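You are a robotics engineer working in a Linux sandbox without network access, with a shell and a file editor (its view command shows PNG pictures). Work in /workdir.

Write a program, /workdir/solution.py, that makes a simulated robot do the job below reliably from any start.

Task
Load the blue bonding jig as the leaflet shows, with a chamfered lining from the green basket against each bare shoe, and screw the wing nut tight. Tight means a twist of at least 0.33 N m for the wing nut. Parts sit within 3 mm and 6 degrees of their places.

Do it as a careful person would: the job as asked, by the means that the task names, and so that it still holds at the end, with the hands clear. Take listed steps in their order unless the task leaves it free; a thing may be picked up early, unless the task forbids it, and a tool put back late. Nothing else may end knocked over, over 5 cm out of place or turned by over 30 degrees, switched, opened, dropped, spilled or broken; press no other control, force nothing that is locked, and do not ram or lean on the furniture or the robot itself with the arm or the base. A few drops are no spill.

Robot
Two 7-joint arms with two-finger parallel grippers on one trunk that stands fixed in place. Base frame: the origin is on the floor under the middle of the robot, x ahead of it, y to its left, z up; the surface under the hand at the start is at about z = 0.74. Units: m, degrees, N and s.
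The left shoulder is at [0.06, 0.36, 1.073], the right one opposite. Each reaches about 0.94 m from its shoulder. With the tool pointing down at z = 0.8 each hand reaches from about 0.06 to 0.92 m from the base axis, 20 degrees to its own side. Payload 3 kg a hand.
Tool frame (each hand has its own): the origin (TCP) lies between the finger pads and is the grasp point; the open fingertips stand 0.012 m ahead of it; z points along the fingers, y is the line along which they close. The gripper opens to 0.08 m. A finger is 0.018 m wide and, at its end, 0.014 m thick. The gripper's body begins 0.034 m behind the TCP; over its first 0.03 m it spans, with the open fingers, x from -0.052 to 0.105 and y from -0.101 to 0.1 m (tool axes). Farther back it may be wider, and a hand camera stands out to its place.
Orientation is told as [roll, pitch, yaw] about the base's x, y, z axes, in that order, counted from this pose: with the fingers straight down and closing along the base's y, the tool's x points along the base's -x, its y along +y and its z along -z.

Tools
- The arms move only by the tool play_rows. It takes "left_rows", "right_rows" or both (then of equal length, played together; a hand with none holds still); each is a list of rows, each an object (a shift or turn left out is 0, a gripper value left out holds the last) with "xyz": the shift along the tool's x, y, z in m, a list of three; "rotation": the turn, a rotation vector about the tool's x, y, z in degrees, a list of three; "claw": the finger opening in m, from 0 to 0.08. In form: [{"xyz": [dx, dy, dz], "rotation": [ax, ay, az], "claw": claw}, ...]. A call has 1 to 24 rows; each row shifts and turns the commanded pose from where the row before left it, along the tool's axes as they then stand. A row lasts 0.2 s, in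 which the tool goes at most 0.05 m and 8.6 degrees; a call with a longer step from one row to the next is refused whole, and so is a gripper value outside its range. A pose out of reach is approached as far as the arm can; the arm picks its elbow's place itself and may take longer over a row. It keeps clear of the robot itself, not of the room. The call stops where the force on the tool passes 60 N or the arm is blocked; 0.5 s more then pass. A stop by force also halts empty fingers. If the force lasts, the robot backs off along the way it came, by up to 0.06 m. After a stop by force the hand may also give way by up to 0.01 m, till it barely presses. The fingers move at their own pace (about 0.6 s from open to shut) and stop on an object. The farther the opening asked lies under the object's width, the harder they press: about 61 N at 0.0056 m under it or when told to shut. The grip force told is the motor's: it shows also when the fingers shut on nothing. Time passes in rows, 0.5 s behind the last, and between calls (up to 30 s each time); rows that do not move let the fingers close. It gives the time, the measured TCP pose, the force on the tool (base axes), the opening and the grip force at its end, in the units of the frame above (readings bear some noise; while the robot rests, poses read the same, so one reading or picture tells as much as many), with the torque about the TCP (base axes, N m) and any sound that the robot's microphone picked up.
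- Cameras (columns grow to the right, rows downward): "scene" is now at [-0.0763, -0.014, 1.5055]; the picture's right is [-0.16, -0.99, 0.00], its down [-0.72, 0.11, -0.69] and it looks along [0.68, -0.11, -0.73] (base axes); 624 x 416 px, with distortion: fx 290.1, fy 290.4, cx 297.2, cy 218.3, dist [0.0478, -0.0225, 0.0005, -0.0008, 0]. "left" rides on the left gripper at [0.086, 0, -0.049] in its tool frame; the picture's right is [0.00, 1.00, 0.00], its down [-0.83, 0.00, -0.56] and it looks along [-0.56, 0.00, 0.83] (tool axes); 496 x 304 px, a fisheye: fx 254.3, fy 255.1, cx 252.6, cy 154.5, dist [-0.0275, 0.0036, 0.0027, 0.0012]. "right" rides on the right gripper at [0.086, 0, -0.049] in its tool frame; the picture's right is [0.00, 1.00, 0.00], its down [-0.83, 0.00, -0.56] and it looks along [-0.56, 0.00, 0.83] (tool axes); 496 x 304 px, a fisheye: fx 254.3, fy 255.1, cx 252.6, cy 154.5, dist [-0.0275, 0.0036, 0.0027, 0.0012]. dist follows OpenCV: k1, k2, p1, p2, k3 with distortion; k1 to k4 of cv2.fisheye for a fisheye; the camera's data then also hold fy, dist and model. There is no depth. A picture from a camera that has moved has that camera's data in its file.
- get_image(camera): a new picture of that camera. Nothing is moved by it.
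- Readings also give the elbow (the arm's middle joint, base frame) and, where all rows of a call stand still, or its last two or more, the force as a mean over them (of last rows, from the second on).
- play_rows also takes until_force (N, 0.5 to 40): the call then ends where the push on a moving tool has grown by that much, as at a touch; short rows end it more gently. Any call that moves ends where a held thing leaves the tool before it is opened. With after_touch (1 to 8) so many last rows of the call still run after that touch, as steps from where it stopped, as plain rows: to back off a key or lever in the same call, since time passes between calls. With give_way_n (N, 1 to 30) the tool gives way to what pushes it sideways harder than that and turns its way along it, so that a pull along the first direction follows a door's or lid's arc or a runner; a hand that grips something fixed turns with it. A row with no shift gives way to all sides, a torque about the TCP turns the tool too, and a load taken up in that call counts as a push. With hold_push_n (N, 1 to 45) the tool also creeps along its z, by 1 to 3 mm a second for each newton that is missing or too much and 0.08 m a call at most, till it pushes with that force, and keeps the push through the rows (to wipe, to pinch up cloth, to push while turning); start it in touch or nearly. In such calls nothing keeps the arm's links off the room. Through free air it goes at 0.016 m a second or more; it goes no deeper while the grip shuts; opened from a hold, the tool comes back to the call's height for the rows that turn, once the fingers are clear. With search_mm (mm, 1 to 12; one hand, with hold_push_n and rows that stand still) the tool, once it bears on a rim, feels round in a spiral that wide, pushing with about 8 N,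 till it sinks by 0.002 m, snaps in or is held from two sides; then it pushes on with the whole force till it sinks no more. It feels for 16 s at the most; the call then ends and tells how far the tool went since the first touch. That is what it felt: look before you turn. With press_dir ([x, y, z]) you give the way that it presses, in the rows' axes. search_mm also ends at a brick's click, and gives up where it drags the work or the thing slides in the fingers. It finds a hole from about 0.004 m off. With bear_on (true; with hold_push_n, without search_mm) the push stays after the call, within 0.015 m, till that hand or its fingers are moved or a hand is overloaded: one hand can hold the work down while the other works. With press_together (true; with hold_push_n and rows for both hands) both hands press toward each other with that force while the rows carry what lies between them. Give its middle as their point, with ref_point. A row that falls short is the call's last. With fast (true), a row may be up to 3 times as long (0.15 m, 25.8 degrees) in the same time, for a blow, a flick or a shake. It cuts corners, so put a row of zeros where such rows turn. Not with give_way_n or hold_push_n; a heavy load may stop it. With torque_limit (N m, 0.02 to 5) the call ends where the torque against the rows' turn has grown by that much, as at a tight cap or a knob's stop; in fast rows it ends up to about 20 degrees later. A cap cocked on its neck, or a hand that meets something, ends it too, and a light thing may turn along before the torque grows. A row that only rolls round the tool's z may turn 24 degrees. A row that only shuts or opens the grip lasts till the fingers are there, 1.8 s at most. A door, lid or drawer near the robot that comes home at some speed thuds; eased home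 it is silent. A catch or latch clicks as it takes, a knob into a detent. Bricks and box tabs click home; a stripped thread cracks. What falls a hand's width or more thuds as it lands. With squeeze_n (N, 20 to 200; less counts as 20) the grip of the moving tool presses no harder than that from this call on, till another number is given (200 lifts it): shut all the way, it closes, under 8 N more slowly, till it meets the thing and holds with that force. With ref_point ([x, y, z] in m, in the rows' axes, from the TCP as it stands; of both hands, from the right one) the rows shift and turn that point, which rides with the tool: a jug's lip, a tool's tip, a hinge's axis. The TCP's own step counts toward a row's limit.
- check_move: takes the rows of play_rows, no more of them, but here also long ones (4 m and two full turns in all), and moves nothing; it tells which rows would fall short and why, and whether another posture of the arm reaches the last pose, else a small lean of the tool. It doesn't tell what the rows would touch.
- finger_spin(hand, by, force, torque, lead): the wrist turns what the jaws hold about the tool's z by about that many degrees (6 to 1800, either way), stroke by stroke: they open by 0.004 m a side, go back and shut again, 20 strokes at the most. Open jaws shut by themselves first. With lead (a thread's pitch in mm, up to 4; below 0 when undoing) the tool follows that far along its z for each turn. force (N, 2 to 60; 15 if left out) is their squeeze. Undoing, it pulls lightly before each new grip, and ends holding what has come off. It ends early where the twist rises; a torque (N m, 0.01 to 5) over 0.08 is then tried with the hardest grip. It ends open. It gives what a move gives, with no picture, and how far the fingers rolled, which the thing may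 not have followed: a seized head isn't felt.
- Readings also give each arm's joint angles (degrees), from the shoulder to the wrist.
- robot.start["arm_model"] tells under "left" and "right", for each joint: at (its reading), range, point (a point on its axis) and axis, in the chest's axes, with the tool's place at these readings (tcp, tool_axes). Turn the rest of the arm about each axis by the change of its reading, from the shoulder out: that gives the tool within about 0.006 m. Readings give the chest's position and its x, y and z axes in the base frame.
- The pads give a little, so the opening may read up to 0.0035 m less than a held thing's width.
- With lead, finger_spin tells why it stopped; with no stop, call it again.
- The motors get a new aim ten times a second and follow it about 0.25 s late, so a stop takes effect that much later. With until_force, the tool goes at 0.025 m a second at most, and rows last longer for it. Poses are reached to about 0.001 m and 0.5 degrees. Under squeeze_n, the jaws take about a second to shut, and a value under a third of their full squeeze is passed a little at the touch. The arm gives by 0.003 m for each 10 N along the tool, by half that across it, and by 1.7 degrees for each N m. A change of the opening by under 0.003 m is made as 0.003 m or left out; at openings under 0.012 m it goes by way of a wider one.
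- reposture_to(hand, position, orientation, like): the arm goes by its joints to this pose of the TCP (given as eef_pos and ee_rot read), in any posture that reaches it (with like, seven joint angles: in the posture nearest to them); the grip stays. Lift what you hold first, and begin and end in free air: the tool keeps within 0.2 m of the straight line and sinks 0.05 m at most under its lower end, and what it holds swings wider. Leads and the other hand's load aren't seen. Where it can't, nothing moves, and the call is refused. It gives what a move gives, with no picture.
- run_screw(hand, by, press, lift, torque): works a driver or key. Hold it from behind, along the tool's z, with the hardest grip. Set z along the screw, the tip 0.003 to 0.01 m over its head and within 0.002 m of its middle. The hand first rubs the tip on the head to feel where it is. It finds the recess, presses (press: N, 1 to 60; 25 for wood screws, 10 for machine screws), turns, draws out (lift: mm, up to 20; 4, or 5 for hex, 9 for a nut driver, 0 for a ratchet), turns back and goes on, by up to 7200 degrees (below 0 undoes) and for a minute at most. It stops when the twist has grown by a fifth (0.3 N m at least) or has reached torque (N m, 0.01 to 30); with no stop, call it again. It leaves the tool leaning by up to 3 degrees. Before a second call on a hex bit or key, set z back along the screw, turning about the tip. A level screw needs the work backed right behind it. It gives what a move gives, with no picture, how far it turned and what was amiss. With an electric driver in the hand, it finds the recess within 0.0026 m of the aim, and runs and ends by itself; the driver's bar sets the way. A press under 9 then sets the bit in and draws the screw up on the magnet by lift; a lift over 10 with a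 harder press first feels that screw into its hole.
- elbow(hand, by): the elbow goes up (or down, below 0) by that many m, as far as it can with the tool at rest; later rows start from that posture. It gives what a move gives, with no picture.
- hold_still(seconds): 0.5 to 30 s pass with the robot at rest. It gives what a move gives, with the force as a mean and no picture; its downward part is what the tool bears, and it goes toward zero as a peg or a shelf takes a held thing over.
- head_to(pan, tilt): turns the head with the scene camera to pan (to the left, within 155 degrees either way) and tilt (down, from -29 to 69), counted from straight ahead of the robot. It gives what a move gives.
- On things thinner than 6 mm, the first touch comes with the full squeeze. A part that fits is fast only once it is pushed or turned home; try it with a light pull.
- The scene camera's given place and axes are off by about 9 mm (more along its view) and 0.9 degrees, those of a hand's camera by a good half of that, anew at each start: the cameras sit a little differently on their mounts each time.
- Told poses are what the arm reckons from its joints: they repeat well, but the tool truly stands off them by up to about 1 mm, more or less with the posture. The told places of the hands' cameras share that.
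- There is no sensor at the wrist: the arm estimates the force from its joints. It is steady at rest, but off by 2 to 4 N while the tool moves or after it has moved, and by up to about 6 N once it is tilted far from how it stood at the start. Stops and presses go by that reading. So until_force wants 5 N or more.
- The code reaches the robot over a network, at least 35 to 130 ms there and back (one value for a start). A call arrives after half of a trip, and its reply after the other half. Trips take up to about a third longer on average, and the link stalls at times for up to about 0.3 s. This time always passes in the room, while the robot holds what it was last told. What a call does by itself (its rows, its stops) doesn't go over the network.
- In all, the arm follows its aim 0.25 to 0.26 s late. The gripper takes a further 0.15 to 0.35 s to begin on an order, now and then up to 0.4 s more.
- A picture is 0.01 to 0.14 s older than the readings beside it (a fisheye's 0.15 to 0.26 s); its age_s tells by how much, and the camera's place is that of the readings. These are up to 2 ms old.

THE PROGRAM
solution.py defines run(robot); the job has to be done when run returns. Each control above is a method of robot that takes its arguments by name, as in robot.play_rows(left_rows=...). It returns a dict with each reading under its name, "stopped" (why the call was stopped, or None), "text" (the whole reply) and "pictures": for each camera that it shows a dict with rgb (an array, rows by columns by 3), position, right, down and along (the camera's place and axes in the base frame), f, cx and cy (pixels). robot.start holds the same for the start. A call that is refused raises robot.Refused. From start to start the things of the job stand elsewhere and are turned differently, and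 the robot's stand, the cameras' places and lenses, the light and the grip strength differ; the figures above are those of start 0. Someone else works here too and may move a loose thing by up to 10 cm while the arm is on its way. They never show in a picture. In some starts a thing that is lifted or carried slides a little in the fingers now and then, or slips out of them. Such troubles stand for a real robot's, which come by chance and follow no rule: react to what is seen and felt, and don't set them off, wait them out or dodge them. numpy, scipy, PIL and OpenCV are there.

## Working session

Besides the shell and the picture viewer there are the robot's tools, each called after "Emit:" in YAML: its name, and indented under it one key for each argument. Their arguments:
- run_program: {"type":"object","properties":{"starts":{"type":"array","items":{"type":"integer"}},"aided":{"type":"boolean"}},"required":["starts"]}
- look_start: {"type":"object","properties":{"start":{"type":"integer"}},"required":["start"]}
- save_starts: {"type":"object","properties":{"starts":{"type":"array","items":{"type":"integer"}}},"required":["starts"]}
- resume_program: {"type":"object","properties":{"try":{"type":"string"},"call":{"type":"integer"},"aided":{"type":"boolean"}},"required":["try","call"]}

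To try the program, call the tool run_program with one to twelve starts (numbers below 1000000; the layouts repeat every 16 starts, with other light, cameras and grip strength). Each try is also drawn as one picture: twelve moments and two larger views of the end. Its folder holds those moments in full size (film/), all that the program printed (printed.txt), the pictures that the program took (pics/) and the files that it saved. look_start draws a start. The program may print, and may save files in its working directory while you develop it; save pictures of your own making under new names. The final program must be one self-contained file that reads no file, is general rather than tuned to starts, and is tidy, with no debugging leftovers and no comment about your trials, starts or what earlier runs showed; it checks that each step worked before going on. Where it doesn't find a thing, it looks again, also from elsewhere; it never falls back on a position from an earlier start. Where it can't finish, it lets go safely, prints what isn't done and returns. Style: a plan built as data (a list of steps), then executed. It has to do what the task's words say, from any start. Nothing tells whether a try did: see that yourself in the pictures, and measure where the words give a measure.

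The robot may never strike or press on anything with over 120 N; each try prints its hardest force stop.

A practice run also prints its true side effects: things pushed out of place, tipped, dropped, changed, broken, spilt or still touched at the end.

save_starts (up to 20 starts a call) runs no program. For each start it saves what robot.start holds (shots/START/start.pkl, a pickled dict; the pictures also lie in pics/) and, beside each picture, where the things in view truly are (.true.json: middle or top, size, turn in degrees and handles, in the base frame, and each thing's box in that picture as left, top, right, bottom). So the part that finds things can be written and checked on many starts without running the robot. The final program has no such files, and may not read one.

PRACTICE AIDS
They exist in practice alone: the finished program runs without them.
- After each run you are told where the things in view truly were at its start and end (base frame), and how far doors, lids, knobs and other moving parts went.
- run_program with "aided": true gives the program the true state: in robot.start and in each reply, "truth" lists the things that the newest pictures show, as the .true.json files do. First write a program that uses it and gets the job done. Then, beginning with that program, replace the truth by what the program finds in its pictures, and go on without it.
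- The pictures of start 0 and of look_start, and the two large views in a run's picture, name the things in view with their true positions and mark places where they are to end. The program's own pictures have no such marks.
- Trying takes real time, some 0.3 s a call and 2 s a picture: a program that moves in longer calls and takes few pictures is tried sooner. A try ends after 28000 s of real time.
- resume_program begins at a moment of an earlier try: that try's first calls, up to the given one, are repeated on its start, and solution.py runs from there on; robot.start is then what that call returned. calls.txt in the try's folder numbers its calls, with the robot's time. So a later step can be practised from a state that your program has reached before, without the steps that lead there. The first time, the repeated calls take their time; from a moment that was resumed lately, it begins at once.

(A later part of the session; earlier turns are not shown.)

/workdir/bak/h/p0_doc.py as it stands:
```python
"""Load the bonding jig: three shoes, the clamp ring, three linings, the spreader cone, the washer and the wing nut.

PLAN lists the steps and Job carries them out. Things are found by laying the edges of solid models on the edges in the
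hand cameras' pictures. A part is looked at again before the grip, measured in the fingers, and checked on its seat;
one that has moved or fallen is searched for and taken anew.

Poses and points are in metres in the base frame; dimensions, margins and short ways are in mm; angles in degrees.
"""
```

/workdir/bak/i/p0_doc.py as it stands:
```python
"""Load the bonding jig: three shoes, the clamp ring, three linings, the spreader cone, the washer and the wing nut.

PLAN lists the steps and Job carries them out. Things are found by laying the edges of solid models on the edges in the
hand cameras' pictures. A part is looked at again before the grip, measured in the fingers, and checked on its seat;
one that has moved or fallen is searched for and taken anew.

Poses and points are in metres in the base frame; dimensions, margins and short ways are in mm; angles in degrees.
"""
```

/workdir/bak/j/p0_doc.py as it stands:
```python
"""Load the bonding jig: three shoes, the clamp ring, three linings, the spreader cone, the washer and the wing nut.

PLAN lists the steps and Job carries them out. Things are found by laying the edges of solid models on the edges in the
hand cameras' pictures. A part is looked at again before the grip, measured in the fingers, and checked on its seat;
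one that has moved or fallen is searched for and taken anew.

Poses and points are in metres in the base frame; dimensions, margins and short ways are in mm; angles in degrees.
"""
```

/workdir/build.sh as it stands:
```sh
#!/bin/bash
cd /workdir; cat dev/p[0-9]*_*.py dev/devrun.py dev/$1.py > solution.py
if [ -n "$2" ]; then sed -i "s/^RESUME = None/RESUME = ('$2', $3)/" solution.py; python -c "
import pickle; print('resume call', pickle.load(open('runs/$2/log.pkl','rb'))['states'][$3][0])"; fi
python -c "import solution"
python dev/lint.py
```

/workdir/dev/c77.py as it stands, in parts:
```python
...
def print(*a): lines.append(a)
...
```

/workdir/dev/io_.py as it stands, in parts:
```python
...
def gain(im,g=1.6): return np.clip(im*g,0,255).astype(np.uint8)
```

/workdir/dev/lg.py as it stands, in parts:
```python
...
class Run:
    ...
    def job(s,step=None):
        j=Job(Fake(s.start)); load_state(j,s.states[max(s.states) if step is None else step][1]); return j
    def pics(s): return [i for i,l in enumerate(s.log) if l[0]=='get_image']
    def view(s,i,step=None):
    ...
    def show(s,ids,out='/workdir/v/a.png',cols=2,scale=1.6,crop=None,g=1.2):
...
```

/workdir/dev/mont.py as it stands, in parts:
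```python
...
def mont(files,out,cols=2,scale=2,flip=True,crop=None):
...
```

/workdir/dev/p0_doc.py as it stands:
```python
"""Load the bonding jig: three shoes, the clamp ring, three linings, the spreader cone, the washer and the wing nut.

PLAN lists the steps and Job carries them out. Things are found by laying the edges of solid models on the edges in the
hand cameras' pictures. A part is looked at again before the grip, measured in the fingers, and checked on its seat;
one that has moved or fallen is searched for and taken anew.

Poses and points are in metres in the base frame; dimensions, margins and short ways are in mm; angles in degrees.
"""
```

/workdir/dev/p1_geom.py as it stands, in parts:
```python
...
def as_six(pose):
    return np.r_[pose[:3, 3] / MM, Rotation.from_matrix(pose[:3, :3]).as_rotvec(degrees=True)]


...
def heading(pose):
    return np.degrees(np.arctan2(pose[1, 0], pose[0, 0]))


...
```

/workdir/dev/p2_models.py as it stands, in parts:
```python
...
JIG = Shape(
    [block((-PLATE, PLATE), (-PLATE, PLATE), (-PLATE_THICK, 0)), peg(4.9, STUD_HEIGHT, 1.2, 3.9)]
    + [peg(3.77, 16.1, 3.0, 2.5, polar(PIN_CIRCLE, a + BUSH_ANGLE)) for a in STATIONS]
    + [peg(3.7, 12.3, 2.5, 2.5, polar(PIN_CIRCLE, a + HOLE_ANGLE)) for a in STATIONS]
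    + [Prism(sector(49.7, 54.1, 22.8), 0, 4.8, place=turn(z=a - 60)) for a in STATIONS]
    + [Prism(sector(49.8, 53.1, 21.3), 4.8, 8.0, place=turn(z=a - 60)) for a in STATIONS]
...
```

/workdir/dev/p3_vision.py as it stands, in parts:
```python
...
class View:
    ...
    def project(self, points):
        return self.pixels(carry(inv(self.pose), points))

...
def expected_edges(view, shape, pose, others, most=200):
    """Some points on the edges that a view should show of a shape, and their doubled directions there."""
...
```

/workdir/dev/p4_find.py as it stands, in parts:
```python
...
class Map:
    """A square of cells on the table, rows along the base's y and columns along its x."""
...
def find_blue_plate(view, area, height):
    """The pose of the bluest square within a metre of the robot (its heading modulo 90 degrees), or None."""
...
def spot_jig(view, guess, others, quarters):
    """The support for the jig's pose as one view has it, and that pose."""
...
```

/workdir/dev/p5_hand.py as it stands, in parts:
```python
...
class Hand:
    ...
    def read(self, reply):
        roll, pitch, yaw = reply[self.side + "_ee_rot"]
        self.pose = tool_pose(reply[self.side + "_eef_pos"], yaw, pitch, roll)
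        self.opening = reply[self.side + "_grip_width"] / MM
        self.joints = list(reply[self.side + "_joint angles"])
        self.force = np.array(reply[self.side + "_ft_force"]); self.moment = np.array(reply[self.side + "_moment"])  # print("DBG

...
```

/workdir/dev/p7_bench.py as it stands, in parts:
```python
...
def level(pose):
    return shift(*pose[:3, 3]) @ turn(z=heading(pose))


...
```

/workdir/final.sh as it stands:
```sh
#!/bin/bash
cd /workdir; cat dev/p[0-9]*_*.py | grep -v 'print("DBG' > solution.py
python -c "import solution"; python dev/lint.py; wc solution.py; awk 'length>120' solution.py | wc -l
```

```bash
cd /workdir; awk '/== step 6/{f=1} f' runs/067_start139/dbg.txt | grep "choose\|Trouble\|fallen\|DROP\|lowered\|line up" | sed 's/^DBG //' | cut -c1-96 | head -24; awk '/== step 4/{f=1} /== step 6/{f=0} f' runs/067_start139/dbg.txt | grep "seated\|picture" | tail -3 | cut -c1-100;  echo; awk '/== step 8/{f=1} f' runs/067_start141/dbg.txt | grep "choose\|Trouble\|fallen\|DROP\|again\|shove " | sed 's/^DBG //' | cut -c1-84 | head -30
```

```text
choose right [47.94 19.37 11.  ] 22 lean 0 0 0 0
DROP lining at [-43.18 235.86 103.77] lean 40
Trouble: the lining slipped from the fingers.
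fallen 1.74 [414. 185. 736.] 90; 1.74 [414. 185. 736.] 90; 1.65 [414. 182. 739.] 91!;
choose right [51.7   0.   12.13] 12.5 lean 0 0 15 6
line up [-1.34  0.25 -0.41 -0.03  0.19  0.46] [ 1.59 -0.19  0.16 -0.24  0.24  3.33]
lowered 8.925 14.294865341999973 [ 0.5 -1.9  0.7]
line up [-1.02  0.26 -0.23 -0.1   0.04  0.54] [ 1.27  0.43  0.14 -0.22 -0.43 -0.66]
lowered 11.08125 16.138315693417393 [-3.3 -2.2 11.9]
line up [ 0.39  0.5  -0.17 -0.01  0.14 -0.17] [-2.05 -0.45 -0.22 -0.03  0.17 -0.81]
lowered 10.721875 16.300636268258284 [-1.4  0.1  2.6]
line up [-1.06  0.31 -0.36 -0.1   0.06  0.49] [0.51 1.86 0.06 0.09 0.15 1.65]
lowered 9.284375 14.306713657310842 [-3.1 -0.1  4.4]
line up [-1.1   0.19 -0.22 -0.13  0.09  0.49] [-0.05 -1.8   0.   -0.54 -0.37 -0.86]
lowered 10.721875 15.983120242912374 [-3.5  1.   0.8]
line up [-0.45  0.31 -0.1  -0.09  0.2   0.19] [ 1.4  -0.15  0.15  0.01  0.07 -0.28]
lowered 11.08125 16.40058134639988 [-1.6 -2.4  2.9]
Trouble: the lining does not go onto its seat.
fallen 1.78 [ 612. -162.  737.] 3; 1.69 [ 612. -162.  738.] 5; 1.58 [ 612. -162.  739.] 2;
choose right [51.7  0.  11. ] 22 lean 3 0 3 0
line up [ 0.41  0.44  0.09 -0.09  0.11  0.24] [-1.29  0.69  0.01 -0.3   0.64  2.06]
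lowered 8.20625 14.79517862416957 [-0.5 -2.   1.9]
line up [-0.45  0.62 -0.2  -0.14  0.11  0.25] [ 1.86 -0.05 -0.01 -0.51 -0.63 -0.94]
lowered 9.64375 16.72282813582493 [-0.9 -0.1  1.4]
   [119] picture
   [125] picture
DBG seated clamp ring 0.89 [-0.41  0.92  0.71  0.51 -0.58 -0.  ] 1.21414118233447 0.7665253733806987

choose right [ 49.86 -16.93   9.6 ] 50 lean 90 90 15 15
again lining 1.72 [ 0.   -0.45  1.31  0.   -0.    0.  ]
Trouble: the grip missed the lining.
fallen 1.78 [478. 233. 755.] 91; 1.78 [478. 233. 755.] 89; 1.77 [478. 233. 755.] 91;
choose right [48.8   0.    8.05] 68 lean 90 90 15 15
choose right [45.97  0.    9.21] 68 lean 90 90 9 8
shove lining right False [-28.62  -8.98   0.  ] [0. 0.] [529.94 253.71 766.64] (137.
Trouble: no hand can bring the lining to its seat.
fallen 1.79 [460. 222. 753.] 90; 1.78 [460. 222. 753.] 90; 1.51 [463. 225. 751.] 92;
choose right [48.8   0.    8.05] 68 lean 90 90 15 15
again lining 1.78 [-0.03  0.79 -0.65  0.25 -0.   -0.  ]
fallen 1.58 [ 878. -154.  755.] 2; 1.40 [ 878. -151.  755.] 4; 1.40 [756. -45. 751.]
choose right [ 47.94 -19.37  12.85] 22 lean 0 0 18 18
again lining 1.31 [ 1.62 -0.86 -0.03  0.   -0.    5.46]
Trouble: the fingers met something at the lining.
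fallen 1.28 [ 894. -177.  755.] 1; 1.27 [ 895. -177.  754.] 1; 1.12 [ 896. -177.  75
fallen 1.33 [ 894. -176.  755.] 2; 1.32 [ 894. -176.  754.] 2; 1.28 [ 894. -177.  75
fallen 1.33 [ 894. -176.  755.] 2; 1.32 [ 894. -176.  754.] 2; 1.28 [ 894. -177.  75
choose right [ 47.94 -19.37  12.85] 22 lean 0 0 18 18
again lining 0.0 [-0.49 -0.58 -0.05 -0.   -0.    1.52]
fallen 1.36 [ 895. -177.  755.] 1; 1.36 [ 895. -176.  755.] 1; 1.35 [ 895. -176.  75
fallen 1.36 [ 895. -177.  755.] 1; 1.36 [ 895. -176.  755.] 1; 1.35 [ 895. -176.  75
fallen 1.36 [ 895. -177.  755.] 1; 1.36 [ 895. -176.  755.] 1; 1.35 [ 895. -176.  75
choose right [ 47.94 -19.37  12.85] 22 lean 0 0 18 18
again lining 0.0 [-0.94 -1.2  -0.02 -0.   -0.    2.76]
fallen 1.31 [ 895. -177.  755.] 0; 1.20 [ 896. -177.  756.] 3; 1.14 [ 894. -179.  75
fallen 1.31 [ 895. -177.  755.] 0; 1.20 [ 896. -177.  756.] 3; 1.14 [ 894. -179.  75
fallen 1.31 [ 895. -177.  755.] 0; 1.20 [ 896. -177.  756.] 3; 1.14 [ 894. -179.  75
choose right [ 47.94 -19.37  12.85] 22 lean 0 0 18 18
again lining 0.0 [-1.4  -0.35 -0.07 -0.    0.    1.92]
```

```bash
cd /workdir/dev; export OMP_NUM_THREADS=1 OPENBLAS_NUM_THREADS=1; sed -n 4,19p p2_models.py; awk '/== step 6/{f=1} f' ../runs/067_start139/dbg.txt | grep "lowered\|choose" | awk '{if($2=="choose") printf "\n%s: ",$3; else printf "%.0f/%.1f ",$3,$4}'; awk '/== step 6/{f=1} f' ../runs/067_start139/dbg.txt | grep -B3 "line up" | grep picture | tr -d ' []picture' | head -14 | tr '\n' ' ' > /tmp/ids; echo; cat /tmp/ids; python - <<'E'
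from lg import *
ids=[int(x) for x in open('/tmp/ids').read().split()]
Run('067_start139').show([ids[0],ids[2],ids[3],ids[7]],cols=2,scale=1.9,crop=(40,0,456,220))
E
```

```text
PLATE, PLATE_THICK, STUD_HEIGHT, SHOE_HEIGHT = 74.0, 13.0, 51.2, 19.5
STATIONS = (60.0, 180.0, 300.0)
PIN_CIRCLE, BUSH_ANGLE, HOLE_ANGLE = 38.25, -40.0, 30.0

JIG = Shape(
    [block((-PLATE, PLATE), (-PLATE, PLATE), (-PLATE_THICK, 0)), peg(4.9, STUD_HEIGHT, 1.2, 3.9)]
    + [peg(3.77, 16.1, 3.0, 2.5, polar(PIN_CIRCLE, a + BUSH_ANGLE)) for a in STATIONS]
    + [peg(3.7, 12.3, 2.5, 2.5, polar(PIN_CIRCLE, a + HOLE_ANGLE)) for a in STATIONS]
    + [Prism(sector(49.7, 54.1, 22.8), 0, 4.8, place=turn(z=a - 60)) for a in STATIONS]
    + [Prism(sector(49.8, 53.1, 21.3), 4.8, 8.0, place=turn(z=a - 60)) for a in STATIONS]
    + [Lathe([(0, 0), (5.2, 0), (5.2, 3.2), (0, 3.2)], shift(x, y)) for x in (-65, 65) for y in (-65, 65)])
BUSH, HOLE = polar(PIN_CIRCLE, BUSH_ANGLE), polar(PIN_CIRCLE, HOLE_ANGLE)
SHOE = Shape([Prism(sector(26.0, 48.6, 51.5), 0, SHOE_HEIGHT, [[arc(4.25, centre=BUSH)], [arc(4.42, centre=HOLE)]])],
             [at_height(arc(6.06, centre=BUSH), SHOE_HEIGHT)])
RING = Shape([Lathe([(54.7, 0), (60.4, 0), (60.4, 13.5), (55.1, 13.5)])])

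right: 
right: 9/14.3 11/16.1 11/16.3 9/14.3 11/16.0 11/16.4 
right: 8/14.8 10/16.7 7/17.8 10/16.5 10/16.3 10/17.0 
right: 7/18.7 8/19.0 7/18.8 9/18.4 10/20.4 9/16.5 
right: 11/16.9 11/17.0 12/17.7 11/21.2 12/17.6 11/17.1 
right: 10/17.2 10/17.4 10/17.7 10/19.9 10/17.2 10/20.1 
right: 9/16.6 10/18.8 10/17.5 10/17.6 10/17.6 10/19.3 
right: 10/17.0 10/16.5 10/20.4 10/16.9 10/19.9 10/17.0 
right: 10/17.0 10/17.2 10/17.2 10/17.1 9/15.7 10/18.6 
right: 11/21.4 10/20.5 11/18.7 10/22.2 7/14.4 11/21.3 
right: 11/17.5 12/17.8 12/17.5 12/17.6 11/17.8 12/17.4 
right: 10/17.1 10/17.2 10/17.3 10/17.3 10/17.0 10/17.3 
left: 11/16.9 11/16.7 11/16.8 11/16.6 
left: 9/16.0 9/16.4 9/21.0 9/15.9 9/16.4 9/16.9 
173 178 190 196 235 245 247 253 257 315 364 368 372 417 
```

View /workdir/v/a.png

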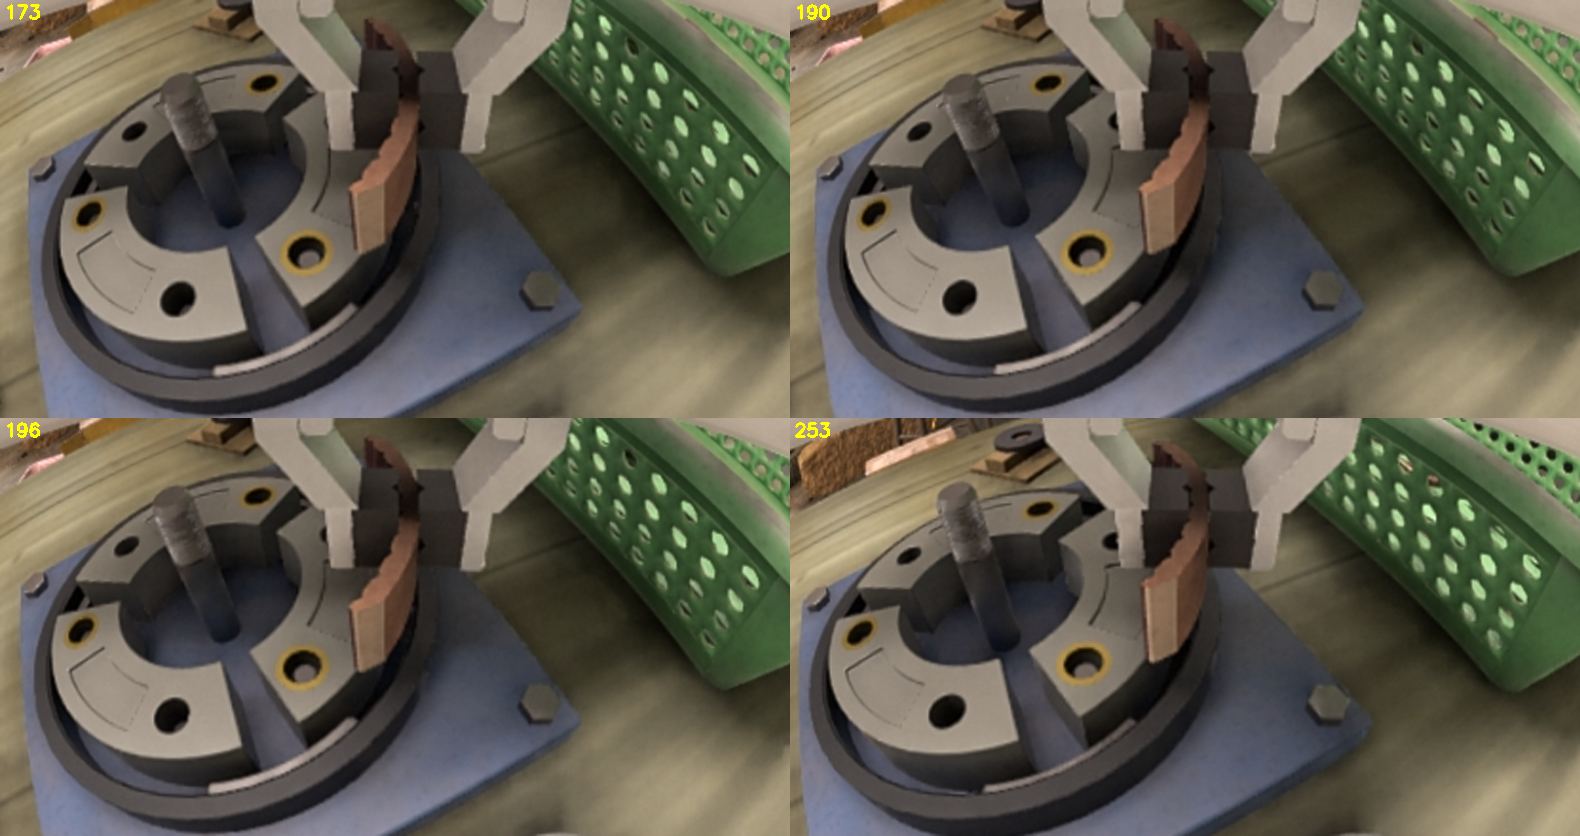

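```bash
cd /workdir/dev; export OMP_NUM_THREADS=1 OPENBLAS_NUM_THREADS=1; grep -h "calibrated" ../runs/06[57]*/dbg.txt | cut -c16-130; awk '/== step 6/{exit} 1' ../runs/067_start139/dbg.txt | grep "calib\|lowered\|grasp off\|held" | cut -c1-110 | awk '!/held/ || !(n++%3)'
```

```text
right 5 [-4.95  1.76  3.59  0.39  0.07  0.2 ] [489.98 -14.22 755.51   0.07   0.02  -1.4 ]
right 5 [-2.27 -1.76 -7.92 -0.64  0.05  0.25] [665.11  20.97 753.85   0.26   0.09  43.88]
left 5 [ 1.15  9.58  8.58  0.06 -0.1  -0.08] [665.05  22.03 754.11   0.11  -0.03  44.06]
right 5 [-5.73 -0.13 -4.88 -0.03  0.27  0.42] [652.25 -83.64 753.42  -0.12   0.14  42.3 ]
right 5 [-3.39 -0.11  7.55  0.04  0.36 -0.14] [706.19  49.25 757.5   -0.09   0.02  51.71]
left 5 [ 2.31  4.02 -6.95  0.3   0.43  0.39] [706.83  48.63 756.94   0.07   0.07  51.69]
right 5 [-1.66  0.33 11.02  0.07  0.7  -0.24] [520.78  42.33 751.43  -0.1    0.19   5.51]
right 5 [-1.59 -2.23  3.22  0.27  0.08 -0.13] [502.63  -7.95 754.67   0.03   0.02   0.64]
right 5 [-2.19  1.45  9.02 -0.39 -0.13  0.54] [482.62  19.29 760.8    0.04   0.21   5.26]
right 5 [ 1.03  4.31  2.12 -0.25  0.36 -0.09] [573.01  18.69 757.91  -0.14   0.15   6.12]
right 5 [-4.35  1.37  6.54  0.43  0.68  0.03] [658.8   15.7  747.15  -0.18   0.18  46.84]
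left 5 [-0.64  2.37 12.24 -0.66 -0.51 -0.46] [658.2   16.08 746.38  -0.12   0.13  47.11]
right 5 [ 1.05  0.96 13.19  0.41 -0.19  0.36] [645.18 -16.84 745.41   0.04   0.19  46.41]
left 5 [ 1.03 -1.54 -5.23  0.37  0.42 -0.07] [645.56 -17.39 744.99  -0.03   0.28  46.41]
right 5 [ 2.3  -3.79 -0.16  0.15  0.25  0.14] [622.83 -34.8  756.76   0.11   0.06  43.5 ]
right 5 [ 0.87 -3.76  8.07 -0.11 -0.08 -0.56] [ 529.58 -388.13  751.43    0.03   -0.01    4.88]
right 5 [-6.17 -0.14  1.48 -0.3   0.12 -0.3 ] [656.35  99.99 761.15  -0.03   0.04  46.84]
left 5 [ -0.26  -1.39 -11.56  -0.05  -0.4   -0.38] [656.05 100.58 760.13   0.06   0.12  47.11]
right 4 [ 5.34 -2.12 -0.31 -0.37 -0.16  1.11] [582.75  18.08 737.7    0.55  -0.77  36.97]
left 5 [0.18 2.76 1.13 0.38 0.28 0.24] [582.35  17.34 743.81   0.03   0.01  38.41]
right 5 [-9.04  0.24 -0.62 -0.03 -0.12 -0.39] [654.63 -41.03 753.51   0.03   0.07  40.01]
right 5 [0.08 0.21 3.27 0.38 0.11 0.33] [636.09  76.5  758.72  -0.12   0.06  47.64]
right 5 [-7.44  0.15  2.87 -0.18  0.21 -0.55] [488.91 -14.08 754.74  -0.08   0.2   -1.35]
right 5 [ 0.92  2.37  3.72  0.35 -0.37 -0.15] [664.83  21.96 754.2    0.12   0.24  44.04]
left 5 [ 1.57 -2.45 14.79  0.34  0.42 -0.58] [664.44  21.62 754.24   0.15   0.22  44.12]
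DBG calibrated right 4 [ 5.34 -2.12 -0.31 -0.37 -0.16  1.11] [582.75  18.08 737.7    0.55  -0.77  36.97]
DBG grasp off [-0.73 -0.4  -0.82 -0.1  -0.1  -0.17] 0.0
DBG held 0.88 536 [ 0.56  0.35  0.28 -0.46 -1.4  -0.1 ]
DBG lowered 0.3 5.763067896790375 [-1.6 -1.6  2.5]
DBG grasp off [ 0.09 -0.59  0.31 -0.1   0.    0.22] 0.0
DBG held 0.93 504 [ 0.55  0.38 -0.56 -0.3  -1.34 -0.49]
DBG lowered 0.3 6.068877514464832 [-0.3 -1.5  2.1]
DBG grasp off [-0.37 -0.14 -0.12  0.1   0.    0.15] 0.0
DBG lowered 0.3 5.351000703823994 [-2.4 -0.2  2. ]
DBG grasp off [-0.06 -1.22 -3.3   0.1   0.   -0.1 ] 0.0
DBG held 0.34 1029 [ 0.03 -0.08  0.14 -0.28  1.02  0.14]
DBG lowered 13.01875 20.27176188029667 [-2.  -0.6 -0.8]
DBG held 0.83 1100 [ 0.02  0.43  3.77 -0.4  -0.77  0.34]
DBG lowered 13.01875 20.03759303262942 [-0.9 -0.7 -0.9]
DBG lowered 13.01875 19.92243627795265 [-0.5 -0.5 -2. ]
DBG held 0.28 1011 [ 0.02 -0.07 -0.29 -0.15  0.37  0.12]
DBG lowered 13.01875 19.90794344434754 [-1.   0.9 -0.4]
DBG held 0.84 1110 [ 0.01  0.44  3.82 -0.49 -0.84  0.35]
DBG lowered 13.01875 20.003584915787354 [-0.6 -0.5 -1.4]
DBG lowered 12.440625 19.062036083864808 [-2.4 -1.5 -0.9]
```

```bash
cd /workdir/dev; export OMP_NUM_THREADS=1 OPENBLAS_NUM_THREADS=1; cat > c97.py <<'E'
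from lg import *
np.set_printoptions(precision=1,suppress=True,linewidth=170)
r=Run('067_start139'); j=r.job(1); guess=j.bench.jig; print('guess',as_six(guess)); ims=[]; n=0
for i in r.pics()[1:9]:
    v=r.view(i,1)
    if not n:
        plate=find_blue_plate(v,Map(guess[:3,3],0.16,0.002),guess[2,3]); guess=guess if plate is None else plate
    s,jig=spot_jig(v,guess,[],(0,90,180,270) if not n else (0,))
    alls=[round(spot_jig(v,guess,[],(q,))[0],2) for q in (0,90,180,270)]
    print(i,round(s,2),as_six(jig),round(heading(guess)),[float(a) for a in alls])
    if s>0.6: guess=level(jig); n+=1
    im=cv2.resize(gain(v.rgb[:,:,::-1],1.3),None,fx=1.6,fy=1.6,interpolation=cv2.INTER_CUBIC)
    pts=expected_edges(v,JIG,jig,[],900)[0]
    for q in v.project(pts): cv2.circle(im,tuple((q*1.6+0.3).round().astype(int)),0,(0,255,0),-1)
    c=v.project(jig[None,:3,3])[0]*1.6; ims.append(cv2.getRectSubPix(im,(430,400),tuple(c)))
mont(ims,'/workdir/v/a.png',4,1,False)
E
python c97.py
```

```text
guess [592.3  25.7 753.    0.    0.   36.9]
5 0.81 [586.2  14.5 737.2   0.4  -0.9  38. ] 38 [0.81, 0.49, 0.27, 0.51]
7 0.81 [583.3  13.4 739.5   0.2   0.3  38.1] 38 [0.81, 0.48, 0.4, 0.5]
9 0.8 [586.7  16.8 737.7   0.   -0.6  37.8] 38 [0.8, 0.5, 0.26, 0.52]
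11 0.82 [584.   13.1 737.4   0.4  -0.5  38.2] 38 [0.82, 0.54, 0.48, 0.51]
13 0.9 [584.4  14.9 738.7   0.1   0.   37.9] 38 [0.9, 0.66, 0.59, 0.5]
15 0.89 [585.3  19.5 737.3  -0.1   0.   37.9] 38 [0.89, 0.65, 0.61, 0.67]
17 0.79 [581.1  13.3 740.1  -0.2  -0.2  37.9] 38 [0.79, 0.48, 0.53, 0.63]
19 0.81 [586.1  14.3 737.9  -0.   -0.2  38.1] 38 [0.81, 0.55, 0.46, 0.53]
```

View /workdir/v/a.png

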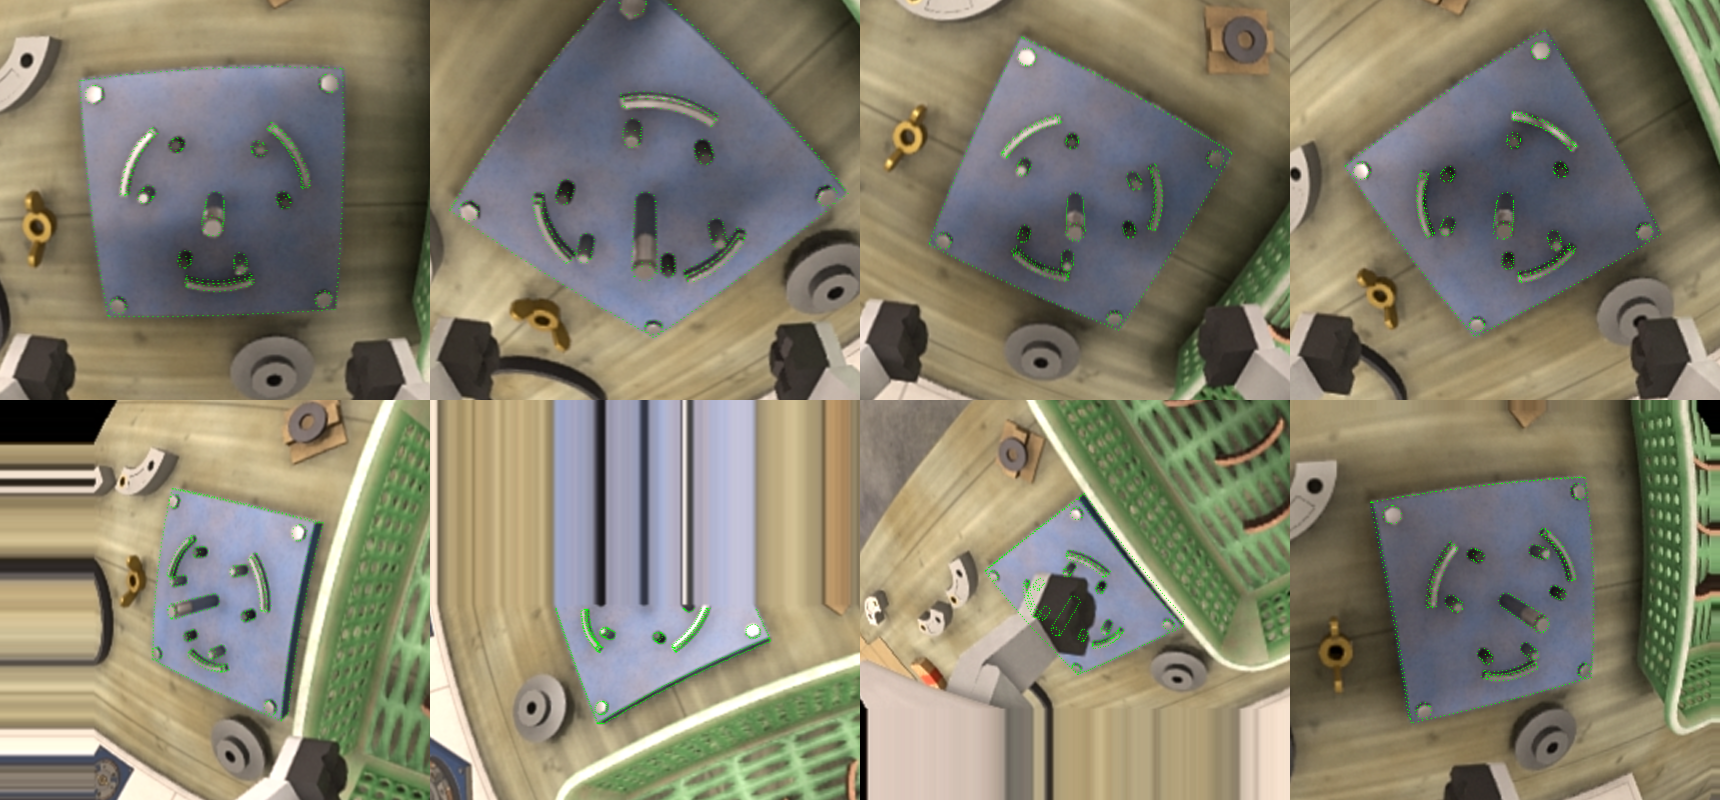

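```bash
cd /workdir/dev && ls && wc -l p*.py && cat build.sh final.sh && cat p0_doc.py p1*.py
```

```text
base.py
boards.pkl
c1.py
c10.py
c11.py
c12.py
c13.py
c14.py
c15.py
c16.py
c17.py
c18.py
c19.py
c2.py
c20.py
c21.py
c22.py
c23.py
c24.py
c25.py
c26.py
c27.py
c28.py
c29.py
c3.py
c30.py
c31.py
c32.py
c33.py
c34.py
c35.py
c36.py
c37.py
c38.py
c4.py
c40.py
c41.py
c42.py
c43.py
c44.py
c45.py
c46.py
c5.py
c50.py
c51.py
c52.py
c53.py
c54.py
c55.py
c56.py
c6.py
c60.py
c61.py
c62.py
c63.py
c64.py
c65.py
c66.py
c67.py
c68.py
c69.py
c7.py
c70.py
c71.py
c72.py
c73.py
c74.py
c75.py
c76.py
c77.py
c78.py
c79.py
c8.py
c80.py
c81.py
c82.py
c83.py
c84.py
c85.py
c86.py
c87.py
c88.py
c89.py
c9.py
c90.py
c91.py
c92.py
c93.py
c94.py
c95.py
c96.py
c97.py
cases
cs.py
d1.py
d2.py
d3.py
d4.py
d5.py
d6.py
data.py
devrun.py
dv.py
e1.py
e30.py
e31.py
e32.py
e33.py
e34.py
e35.py
e36.py
e37.py
e38.py
e39.py
e47.py
e48.py
e49.py
e50.py
e51.py
e52.py
e53.py
ed.py
fv.py
hues.pkl
io_.py
joints.npy
lg.py
lint.py
m1.py
m2.py
m3.py
m4.py
m5.py
m6.py
mont.py
nuts.pkl
nv.py
o1.txt
o2.txt
p0_doc.py
p1_geom.py
p2_models.py
p3_vision.py
p4_find.py
p5_hand.py
p6_kinds.py
p7_bench.py
p8_job.py
p9_run.py
pp.py
replay.py
scenes.pkl
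sh.py
shapefit.py
t1.py
t11.py
t12.py
t13.py
t14.py
t15.py
t16.py
t17.py
t18.py
t2.py
t3.py
t4.py
t5.py
t6.py
t7.py
t8.py
t9.py
     8 p0_doc.py
   218 p1_geom.py
    36 p2_models.py
   214 p3_vision.py
   248 p4_find.py
   229 p5_hand.py
   219 p6_kinds.py
   421 p7_bench.py
   659 p8_job.py
     9 p9_run.py
     8 pp.py
  2269 totalcat: build.sh: No such file or directory
cat: final.sh: No such file or directory
```

```bash
cd /workdir/dev && cat p4_find.py
```

```text
# ---------------------------------------------------------------- finding things

BOARD_WIDTH, BOARD_HEIGHT, BOARD_SLOPE = 0.42, 0.265, 0.42


class Map:
    """A square of cells on the table, rows along the base's y and columns along its x."""

    def __init__(self, centre, half, cell):
        self.cell = cell
        steps = np.arange(-round(half / cell), round(half / cell) + 1) * cell
        self.xy = np.stack(np.meshgrid(centre[0] + steps, centre[1] + steps), -1)

    def picture(self, view, height):
        """The view laid on a level plane, and where it shows that plane."""
        pixels = view.project(np.dstack([self.xy, np.full(self.xy.shape[:2], height)]))
        return view.sample(pixels, method=cv2.INTER_LINEAR), view.shows(pixels)

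    def place(self, col_row):
        return self.xy[0, 0] + np.asarray(col_row, float) * self.cell


def tints(rgb, grey):
    """Brightness, yellowness (blue below 0) and redness (green below 0) against a grey, as logarithms."""
    r, g, b = np.moveaxis(np.log((np.maximum(rgb, 0) + 4) / (grey + 4)), -1, 0)
    return np.stack([(r + g + b) / 3, (r + g) / 2 - b, r - g], -1)


def has_hue(tint, hues):
    """Whether the yellowness and the redness lie within one of these pairs of ranges."""
    hue = tint[..., 1:]
    return np.any([np.all((low < hue) & (hue < high), -1) for low, high in map(np.transpose, hues)], 0)


def tinted_map(view, area, height):
    image, shown = area.picture(view, height)
    image = cv2.GaussianBlur(image, (0, 0), 1.2)
    return tints(image, np.median(image[shown], 0) if shown.any() else 1.0) * shown[..., None]


def find_blue_plate(view, area, height):
    """The pose of the bluest square within a metre of the robot (its heading modulo 90 degrees), or None."""
    light, yellow, red = np.moveaxis(tinted_map(view, area, height), -1, 0)
    blue = np.clip(-yellow - red / 2 - np.abs(red) / 2, -0.1, 0.45).astype(np.float32)
    size = round(1.6 * PLATE * MM / area.cell)
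    filled = cv2.blur(blue, (size, size))
    contrast = (filled - cv2.blur(blue, (2 * size, 2 * size))) * (np.linalg.norm(area.xy, axis=2) < 1)
    row, col = np.unravel_index(contrast.argmax(), filled.shape)
    if filled[row, col] < 0.1:
        return None
    mask = cv2.morphologyEx((blue > 0.55 * filled[row, col]).astype(np.uint8), cv2.MORPH_OPEN, np.ones((3, 3)))
    mask[np.linalg.norm(area.xy - area.xy[row, col], axis=2) > 0.13] = 0
    mask = cv2.morphologyEx(mask, cv2.MORPH_CLOSE, np.ones((size // 6, size // 6)))
    outlines = cv2.findContours(mask, cv2.RETR_EXTERNAL, cv2.CHAIN_APPROX_NONE)[0]
    if not outlines:
        return None
    middle, sides, angle = cv2.minAreaRect(max(outlines, key=cv2.contourArea))
    if not all(0.12 < side * area.cell < 0.18 for side in sides):
        return None
    return shift(*area.place(middle), height) @ turn(z=wrap(angle, 90))


def find_boards(view, area, table):
    """Clouds of points for the leaflets: white boards that stand on the table, leaning back from the robot."""
    image, shown = area.picture(view, table)
    light, yellow, red = np.moveaxis(tints(view.rgb, np.median(image[shown], 0)), -1, 0)
    white = np.clip(2.5 * (light - np.abs(yellow) - np.abs(red) - 0.1), 0, 1).astype(np.float32)
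    face = lambda along, up: np.stack(np.broadcast_arrays(BOARD_SLOPE * up, -along, up), -1).reshape(-1, 3)

    def border(wider):
        """Points along the foot, the top and both sides."""
        half, ends = BOARD_WIDTH / 2 + wider, np.array([-wider, BOARD_HEIGHT + wider])
        return np.vstack([face(np.linspace(-half, half, 14), ends[:, None]),
                          face(np.array([[-half], [half]]), np.linspace(*ends, 14))])

    def fits(feet, yaws, wider, score):
        for yaw in yaws:
            inner, outer = (view.project(feet[:, None] + carry(turn(z=yaw), border(by))) for by in (-wider, wider))
            steps = (view.sample(inner, white) - view.sample(outer, white)) * view.shows(inner) * view.shows(outer)
            yield from zip(score(steps.reshape(-1, 4, 14).mean(2)), itertools.repeat(yaw), feet.tolist())

    feet, clouds = np.insert(area.xy[shown], 2, table, axis=1), []
    rough = list(fits(feet, range(-90, 91, 6), 0.016, lambda sides: np.sort(sides)[:, :3].mean(1)))
    least = max(0.55 * max(rough)[0], 0.3)
    while rough and max(rough)[0] > least:
        _, yaw, foot = max(rough)
        _, yaw, foot = max(fits(foot + grid(40, 40, 0, step=4), yaw + np.arange(-9, 10), 0.006,
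                                lambda sides: sides @ [3, 0, 1, 1]))
        print("DBG board", round(max(rough)[0], 2), np.round(foot, 3), yaw)
        rough = [fit for fit in rough if fit[0] > least and np.linalg.norm(np.subtract(fit[2], foot)) > 0.38]
        cloud = face(np.linspace(-0.56, 0.56, 40) * BOARD_WIDTH, np.linspace(0, 1.06, 24)[:, None] * BOARD_HEIGHT)
        clouds.append(carry(shift(*foot) @ turn(z=yaw), cloud))
    return clouds


def scan(view, area, shape, tint, height, yaws, count):
    """The upright poses at which the shape's outline from above, and its tint against the ground, best fit the view."""
    eye, body = shape.middle + 10 * UP, [(shape, np.eye(4))]
    points, tangents, _ = shape.edges(eye)
    keep = in_sight(points, eye, body) & (np.abs(tangents[:, 2]) < 0.9)
    points, tangents = points[keep], tangents[keep]
    flat = cKDTree(points[:, :2]).query_ball_point(points[:, :2], 0.7 * MM)
    keep = np.array([points[near, 2].max() < z + MM for near, z in zip(flat, points[:, 2])])
    points, tangents = points[keep], tangents[keep]
    across = 2 * MM * np.cross(UP, tangents) / np.linalg.norm(tangents[:, :2], axis=1)[:, None]
    below = lambda p: 1.0 * ~in_sight(p * [1, 1, 0] - MM * UP, eye, body)
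    inward = below(points + across) - below(points - across)
    middle = np.r_[eye[:2], 0]
    points = points - middle
    reach = int((np.linalg.norm(points[:, :2], axis=1).max() + 2 * MM) / area.cell) + 2
    layers = np.round((points[:, 2].max() - points[:, 2]) / (7 * MM))

    def correlate(image, places, weights):
        cols, rows = np.round(places[:, :2] / area.cell).astype(int).T + reach
        kernel = np.zeros((2 * reach + 1, 2 * reach + 1), np.float32)
        np.add.at(kernel, (rows, cols), weights)
        return cv2.filter2D(image.astype(np.float32), -1, kernel, borderType=cv2.BORDER_REPLICATE)

    outline, colour = np.zeros((2, len(yaws)) + area.xy.shape[:2], np.float32)
    for layer in np.unique(layers):
        these = layers == layer
        image, shown = area.picture(view, height + points[these, 2].mean())
        field = edge_field(image, 1.0) * cv2.erode(shown.astype(np.uint8), np.ones((7, 7)))[..., None]
        tinted = tints(image, 100.0) @ tint * shown
        for i, yaw in enumerate(yaws):
            at, side = carry(turn(z=yaw), points[these]), carry(turn(z=yaw), across[these])
            wanted = doubled_normal(carry(turn(z=yaw), tangents[these]))
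            outline[i] += sum(correlate(field[..., k], at, wanted[:, k]) for k in (0, 1)) / len(points)
            colour[i] += correlate(tinted, np.r_[at + side, at - side],
                                   np.r_[inward[these], -inward[these]]) / np.abs(inward).sum()
    scores = outline + np.minimum(colour, 1.0)
    best, found = scores.max(0), []
    for _ in range(count):
        at = np.unravel_index(best.argmax(), best.shape)
        turned = turn(z=yaws[scores[:, at[0], at[1]].argmax()])
        found.append(shift(*area.xy[at], height) @ turned @ shift(*-middle))
        aside = (area.xy - area.xy[at]) @ turned[:2, :2]
        best[np.linalg.norm(aside / np.where(np.ptp(points, axis=0)[:2] < 0.018, 0.009, 0.028), axis=2) < 1] = -9
    return found


class Space:
    """The room over a piece of the table, with the edges of a hue that views show there and no known body explains."""
    CELL, HALF, RISE, BORDER, WAYS = 0.002, 60, 33, 34, polar(1, np.arange(0, 360, 45))

    def __init__(self, views, centre, bodies, hues):
        self.views, self.centre, self.edges = views, centre, []
        side = np.arange(-self.HALF - self.BORDER, self.HALF + self.BORDER + 1)
        z, y, x = np.meshgrid(np.arange(self.RISE + self.BORDER), side, side, indexing="ij")
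        self.cells = centre + self.CELL * np.stack([x, y, z], -1)
        known = np.zeros(z.shape, bool)
        at = self.index(np.vstack([carry(pose, shape.points) for shape, pose in bodies]))
        known[tuple(at[np.all((at >= 0) & (at < z.shape), 1)].T)] = True
        unknown, inner = ~maximum_filter(known, 3), slice(self.BORDER, -self.BORDER)
        borne = (z <= maximum_filter((z * known).max(0), 25) + 8)[:self.RISE:2, inner, inner]
        self.borne = borne[borne.any((1, 2))]       # where a part's lowest point can be without hanging in the air
        for view in views:
            free = view.usable.copy()
            for shape, pose in view.fingers:
                cv2.fillConvexPoly(free, cv2.convexHull(view.project(carry(pose, shape.points)).astype(np.int32)), 0)
            hued = has_hue(tints(cv2.GaussianBlur(view.rgb, (0, 0), 1.0), view.neutral()), hues).astype(np.uint8)
            field = view.edges(2.0) * cv2.dilate(hued, np.ones((9, 9)))[..., None]
            if hues != GREY:
                field = (field + edge_field(np.dstack([20 * hued] * 3).astype(np.float32), 2.0)) / 2
            field *= cv2.erode(free, np.ones((9, 9)))[..., None]
            found = np.stack([view.sample(view.project(layer), field, cv2.INTER_LINEAR) for layer in self.cells])
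            self.edges.append([(100 * found @ way * unknown).astype(np.int16) for way in self.WAYS])

    def index(self, points):
        return np.round((points - self.cells[0, 0, 0]) / self.CELL).astype(int)[:, ::-1]

    def best_places(self, shape, pose, count):
        """Where a shape, turned as at a pose that stands on the origin, fits all the views best: scores and poses."""
        pose, high, wide = shift(*self.centre) @ pose, 2 * len(self.borne), 2 * self.HALF + 1
        scores, tried = np.zeros(self.borne.shape, np.int16), 1
        for view, edges in zip(self.views, self.edges):
            points, wanted = expected_edges(view, shape, pose, [], 100)
            tried += len(points)
            cells = self.index(points) - [0, self.HALF, self.HALF]
            for (z, y, x), way in zip(cells, np.argmax(wanted @ self.WAYS.T, 1)):
                scores += edges[way][z:z + high:2, y:y + wide, x:x + wide]
        scores *= self.borne
        for _ in range(count):
            z, y, x = np.unravel_index(scores.argmax(), scores.shape)
            yield scores.max() / tried, shift(*self.CELL * np.array([x - self.HALF, y - self.HALF, 2 * z])) @ pose
            scores[:, max(y - 6, 0):y + 7, max(x - 6, 0):x + 7] = 0


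def colours(view, shape, pose, others):
    """The tints of a thing in a view, and those of the ground close round it, leaving out others of its shape."""
    eye, cloud = view.pose[:3, 3], carry(pose, shape.cloud)
    floor = cloud[:, 2].min() - MM
    shadow = (eye + (cloud - eye) * ((floor - eye[2]) / (cloud[:, 2:] - eye[2])))[:, :2]
    low, high = shadow.min(0) - 6 * MM, shadow.max(0) + 6 * MM
    points = np.stack(np.meshgrid(*np.linspace(low, high, 45).T, floor), -1).reshape(-1, 3)
    points = points[view.shows(view.project(points)) & in_sight(points, eye, view.fingers)]
    covered = ~in_sight(points, eye, [(shape, pose)])
    free = in_sight(2 * points - eye, eye, [body for body in others if body[0] is shape])
    thing, ground = points[free & covered], points[free & ~covered]
    if min(len(thing), len(ground)) < 10 or len(thing) < 0.4 * covered.sum():
        return np.zeros((2, 3))
    return np.array([np.median(tints(view.sample(view.project(p)), view.neutral()), 0) for p in (thing, ground)])


def refine_in_all(views, shape, pose, others, spread, reaches):
    """Fit one thing in several views; spread is its freedom in the base's axes. Returns its pose and the matches."""
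    middle = carry(pose, shape.middle)
    moved = lambda x: about(middle, nudge(x)) @ pose
    x, matches = fit_edges(lambda x: [(view, view.pose, shape, moved(x), [*others, *view.fingers]) for view in views],
                           spread, reaches)
    return moved(x), matches


def refine(view, shape, pose, others, spread, reaches=(3, 2, 1.5)):
    pose, (match,) = refine_in_all([view], shape, pose, others, spread, reaches)
    return pose, match


def spot_jig(view, guess, others, quarters):
    """The support for the jig's pose as one view has it, and that pose."""
    found = []
    for quarter in quarters:
        poses = [guess @ shift(z=z * MM) @ turn(z=quarter + a) for z in range(-24, 25, 8) for a in (-3, 0, 3)]
        pose = best_shift([view], JIG, poses, grid(24, 24, 0, step=2), others, blur=2.0)[1]
        pose, match = refine(view, JIG, pose, others, [10, 10, 10, 2, 2, 3], (6, 4, 3, 2))
        found.append((match.support(), pose))
    return max(found, key=lambda f: f[0])


def calibrate(views, spotted):
    """From the jig spotted in several views and from the fingers: the camera's mount and the jig's pose."""
    seen = [inv(view.pose) @ pose for view, pose in zip(views, spotted)]

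    def solve(anchor):
        gaps = lambda x: np.r_[anchor(nudge(x[:6])), np.ravel([
            as_six(inv(spotted[0] @ nudge(x[6:])) @ view.told @ nudge(x[:6]) @ pose) * [1, 1, 1, 2, 2, 2]
            for view, pose in zip(views, seen)])]
        x = least_squares(gaps, np.zeros(12), loss="soft_l1", f_scale=0.5).x
        return nudge(x[:6]), spotted[0] @ nudge(x[6:])

    rough = solve(lambda mount: as_six(mount) / [20, 20, 30, 4, 4, 4])[0]
    x = fit_edges(lambda x: [(view, view.told @ rough, FINGER, view.tool @ nudge(x) @ inv(view.tool) @ finger, [])
                             for view in views for _, finger in view.fingers],
                  [1, 1, 2, 0.4, 0.4, 1], (8, 6, 4, 3, 2, 1.5))[0]
    camera = inv(views[0].tool) @ views[0].told
    return solve(lambda mount: as_six(camera @ mount @ inv(camera @ rough) @ nudge(x)) * [4, 4, 4, 1.5, 1.5, 4])
```

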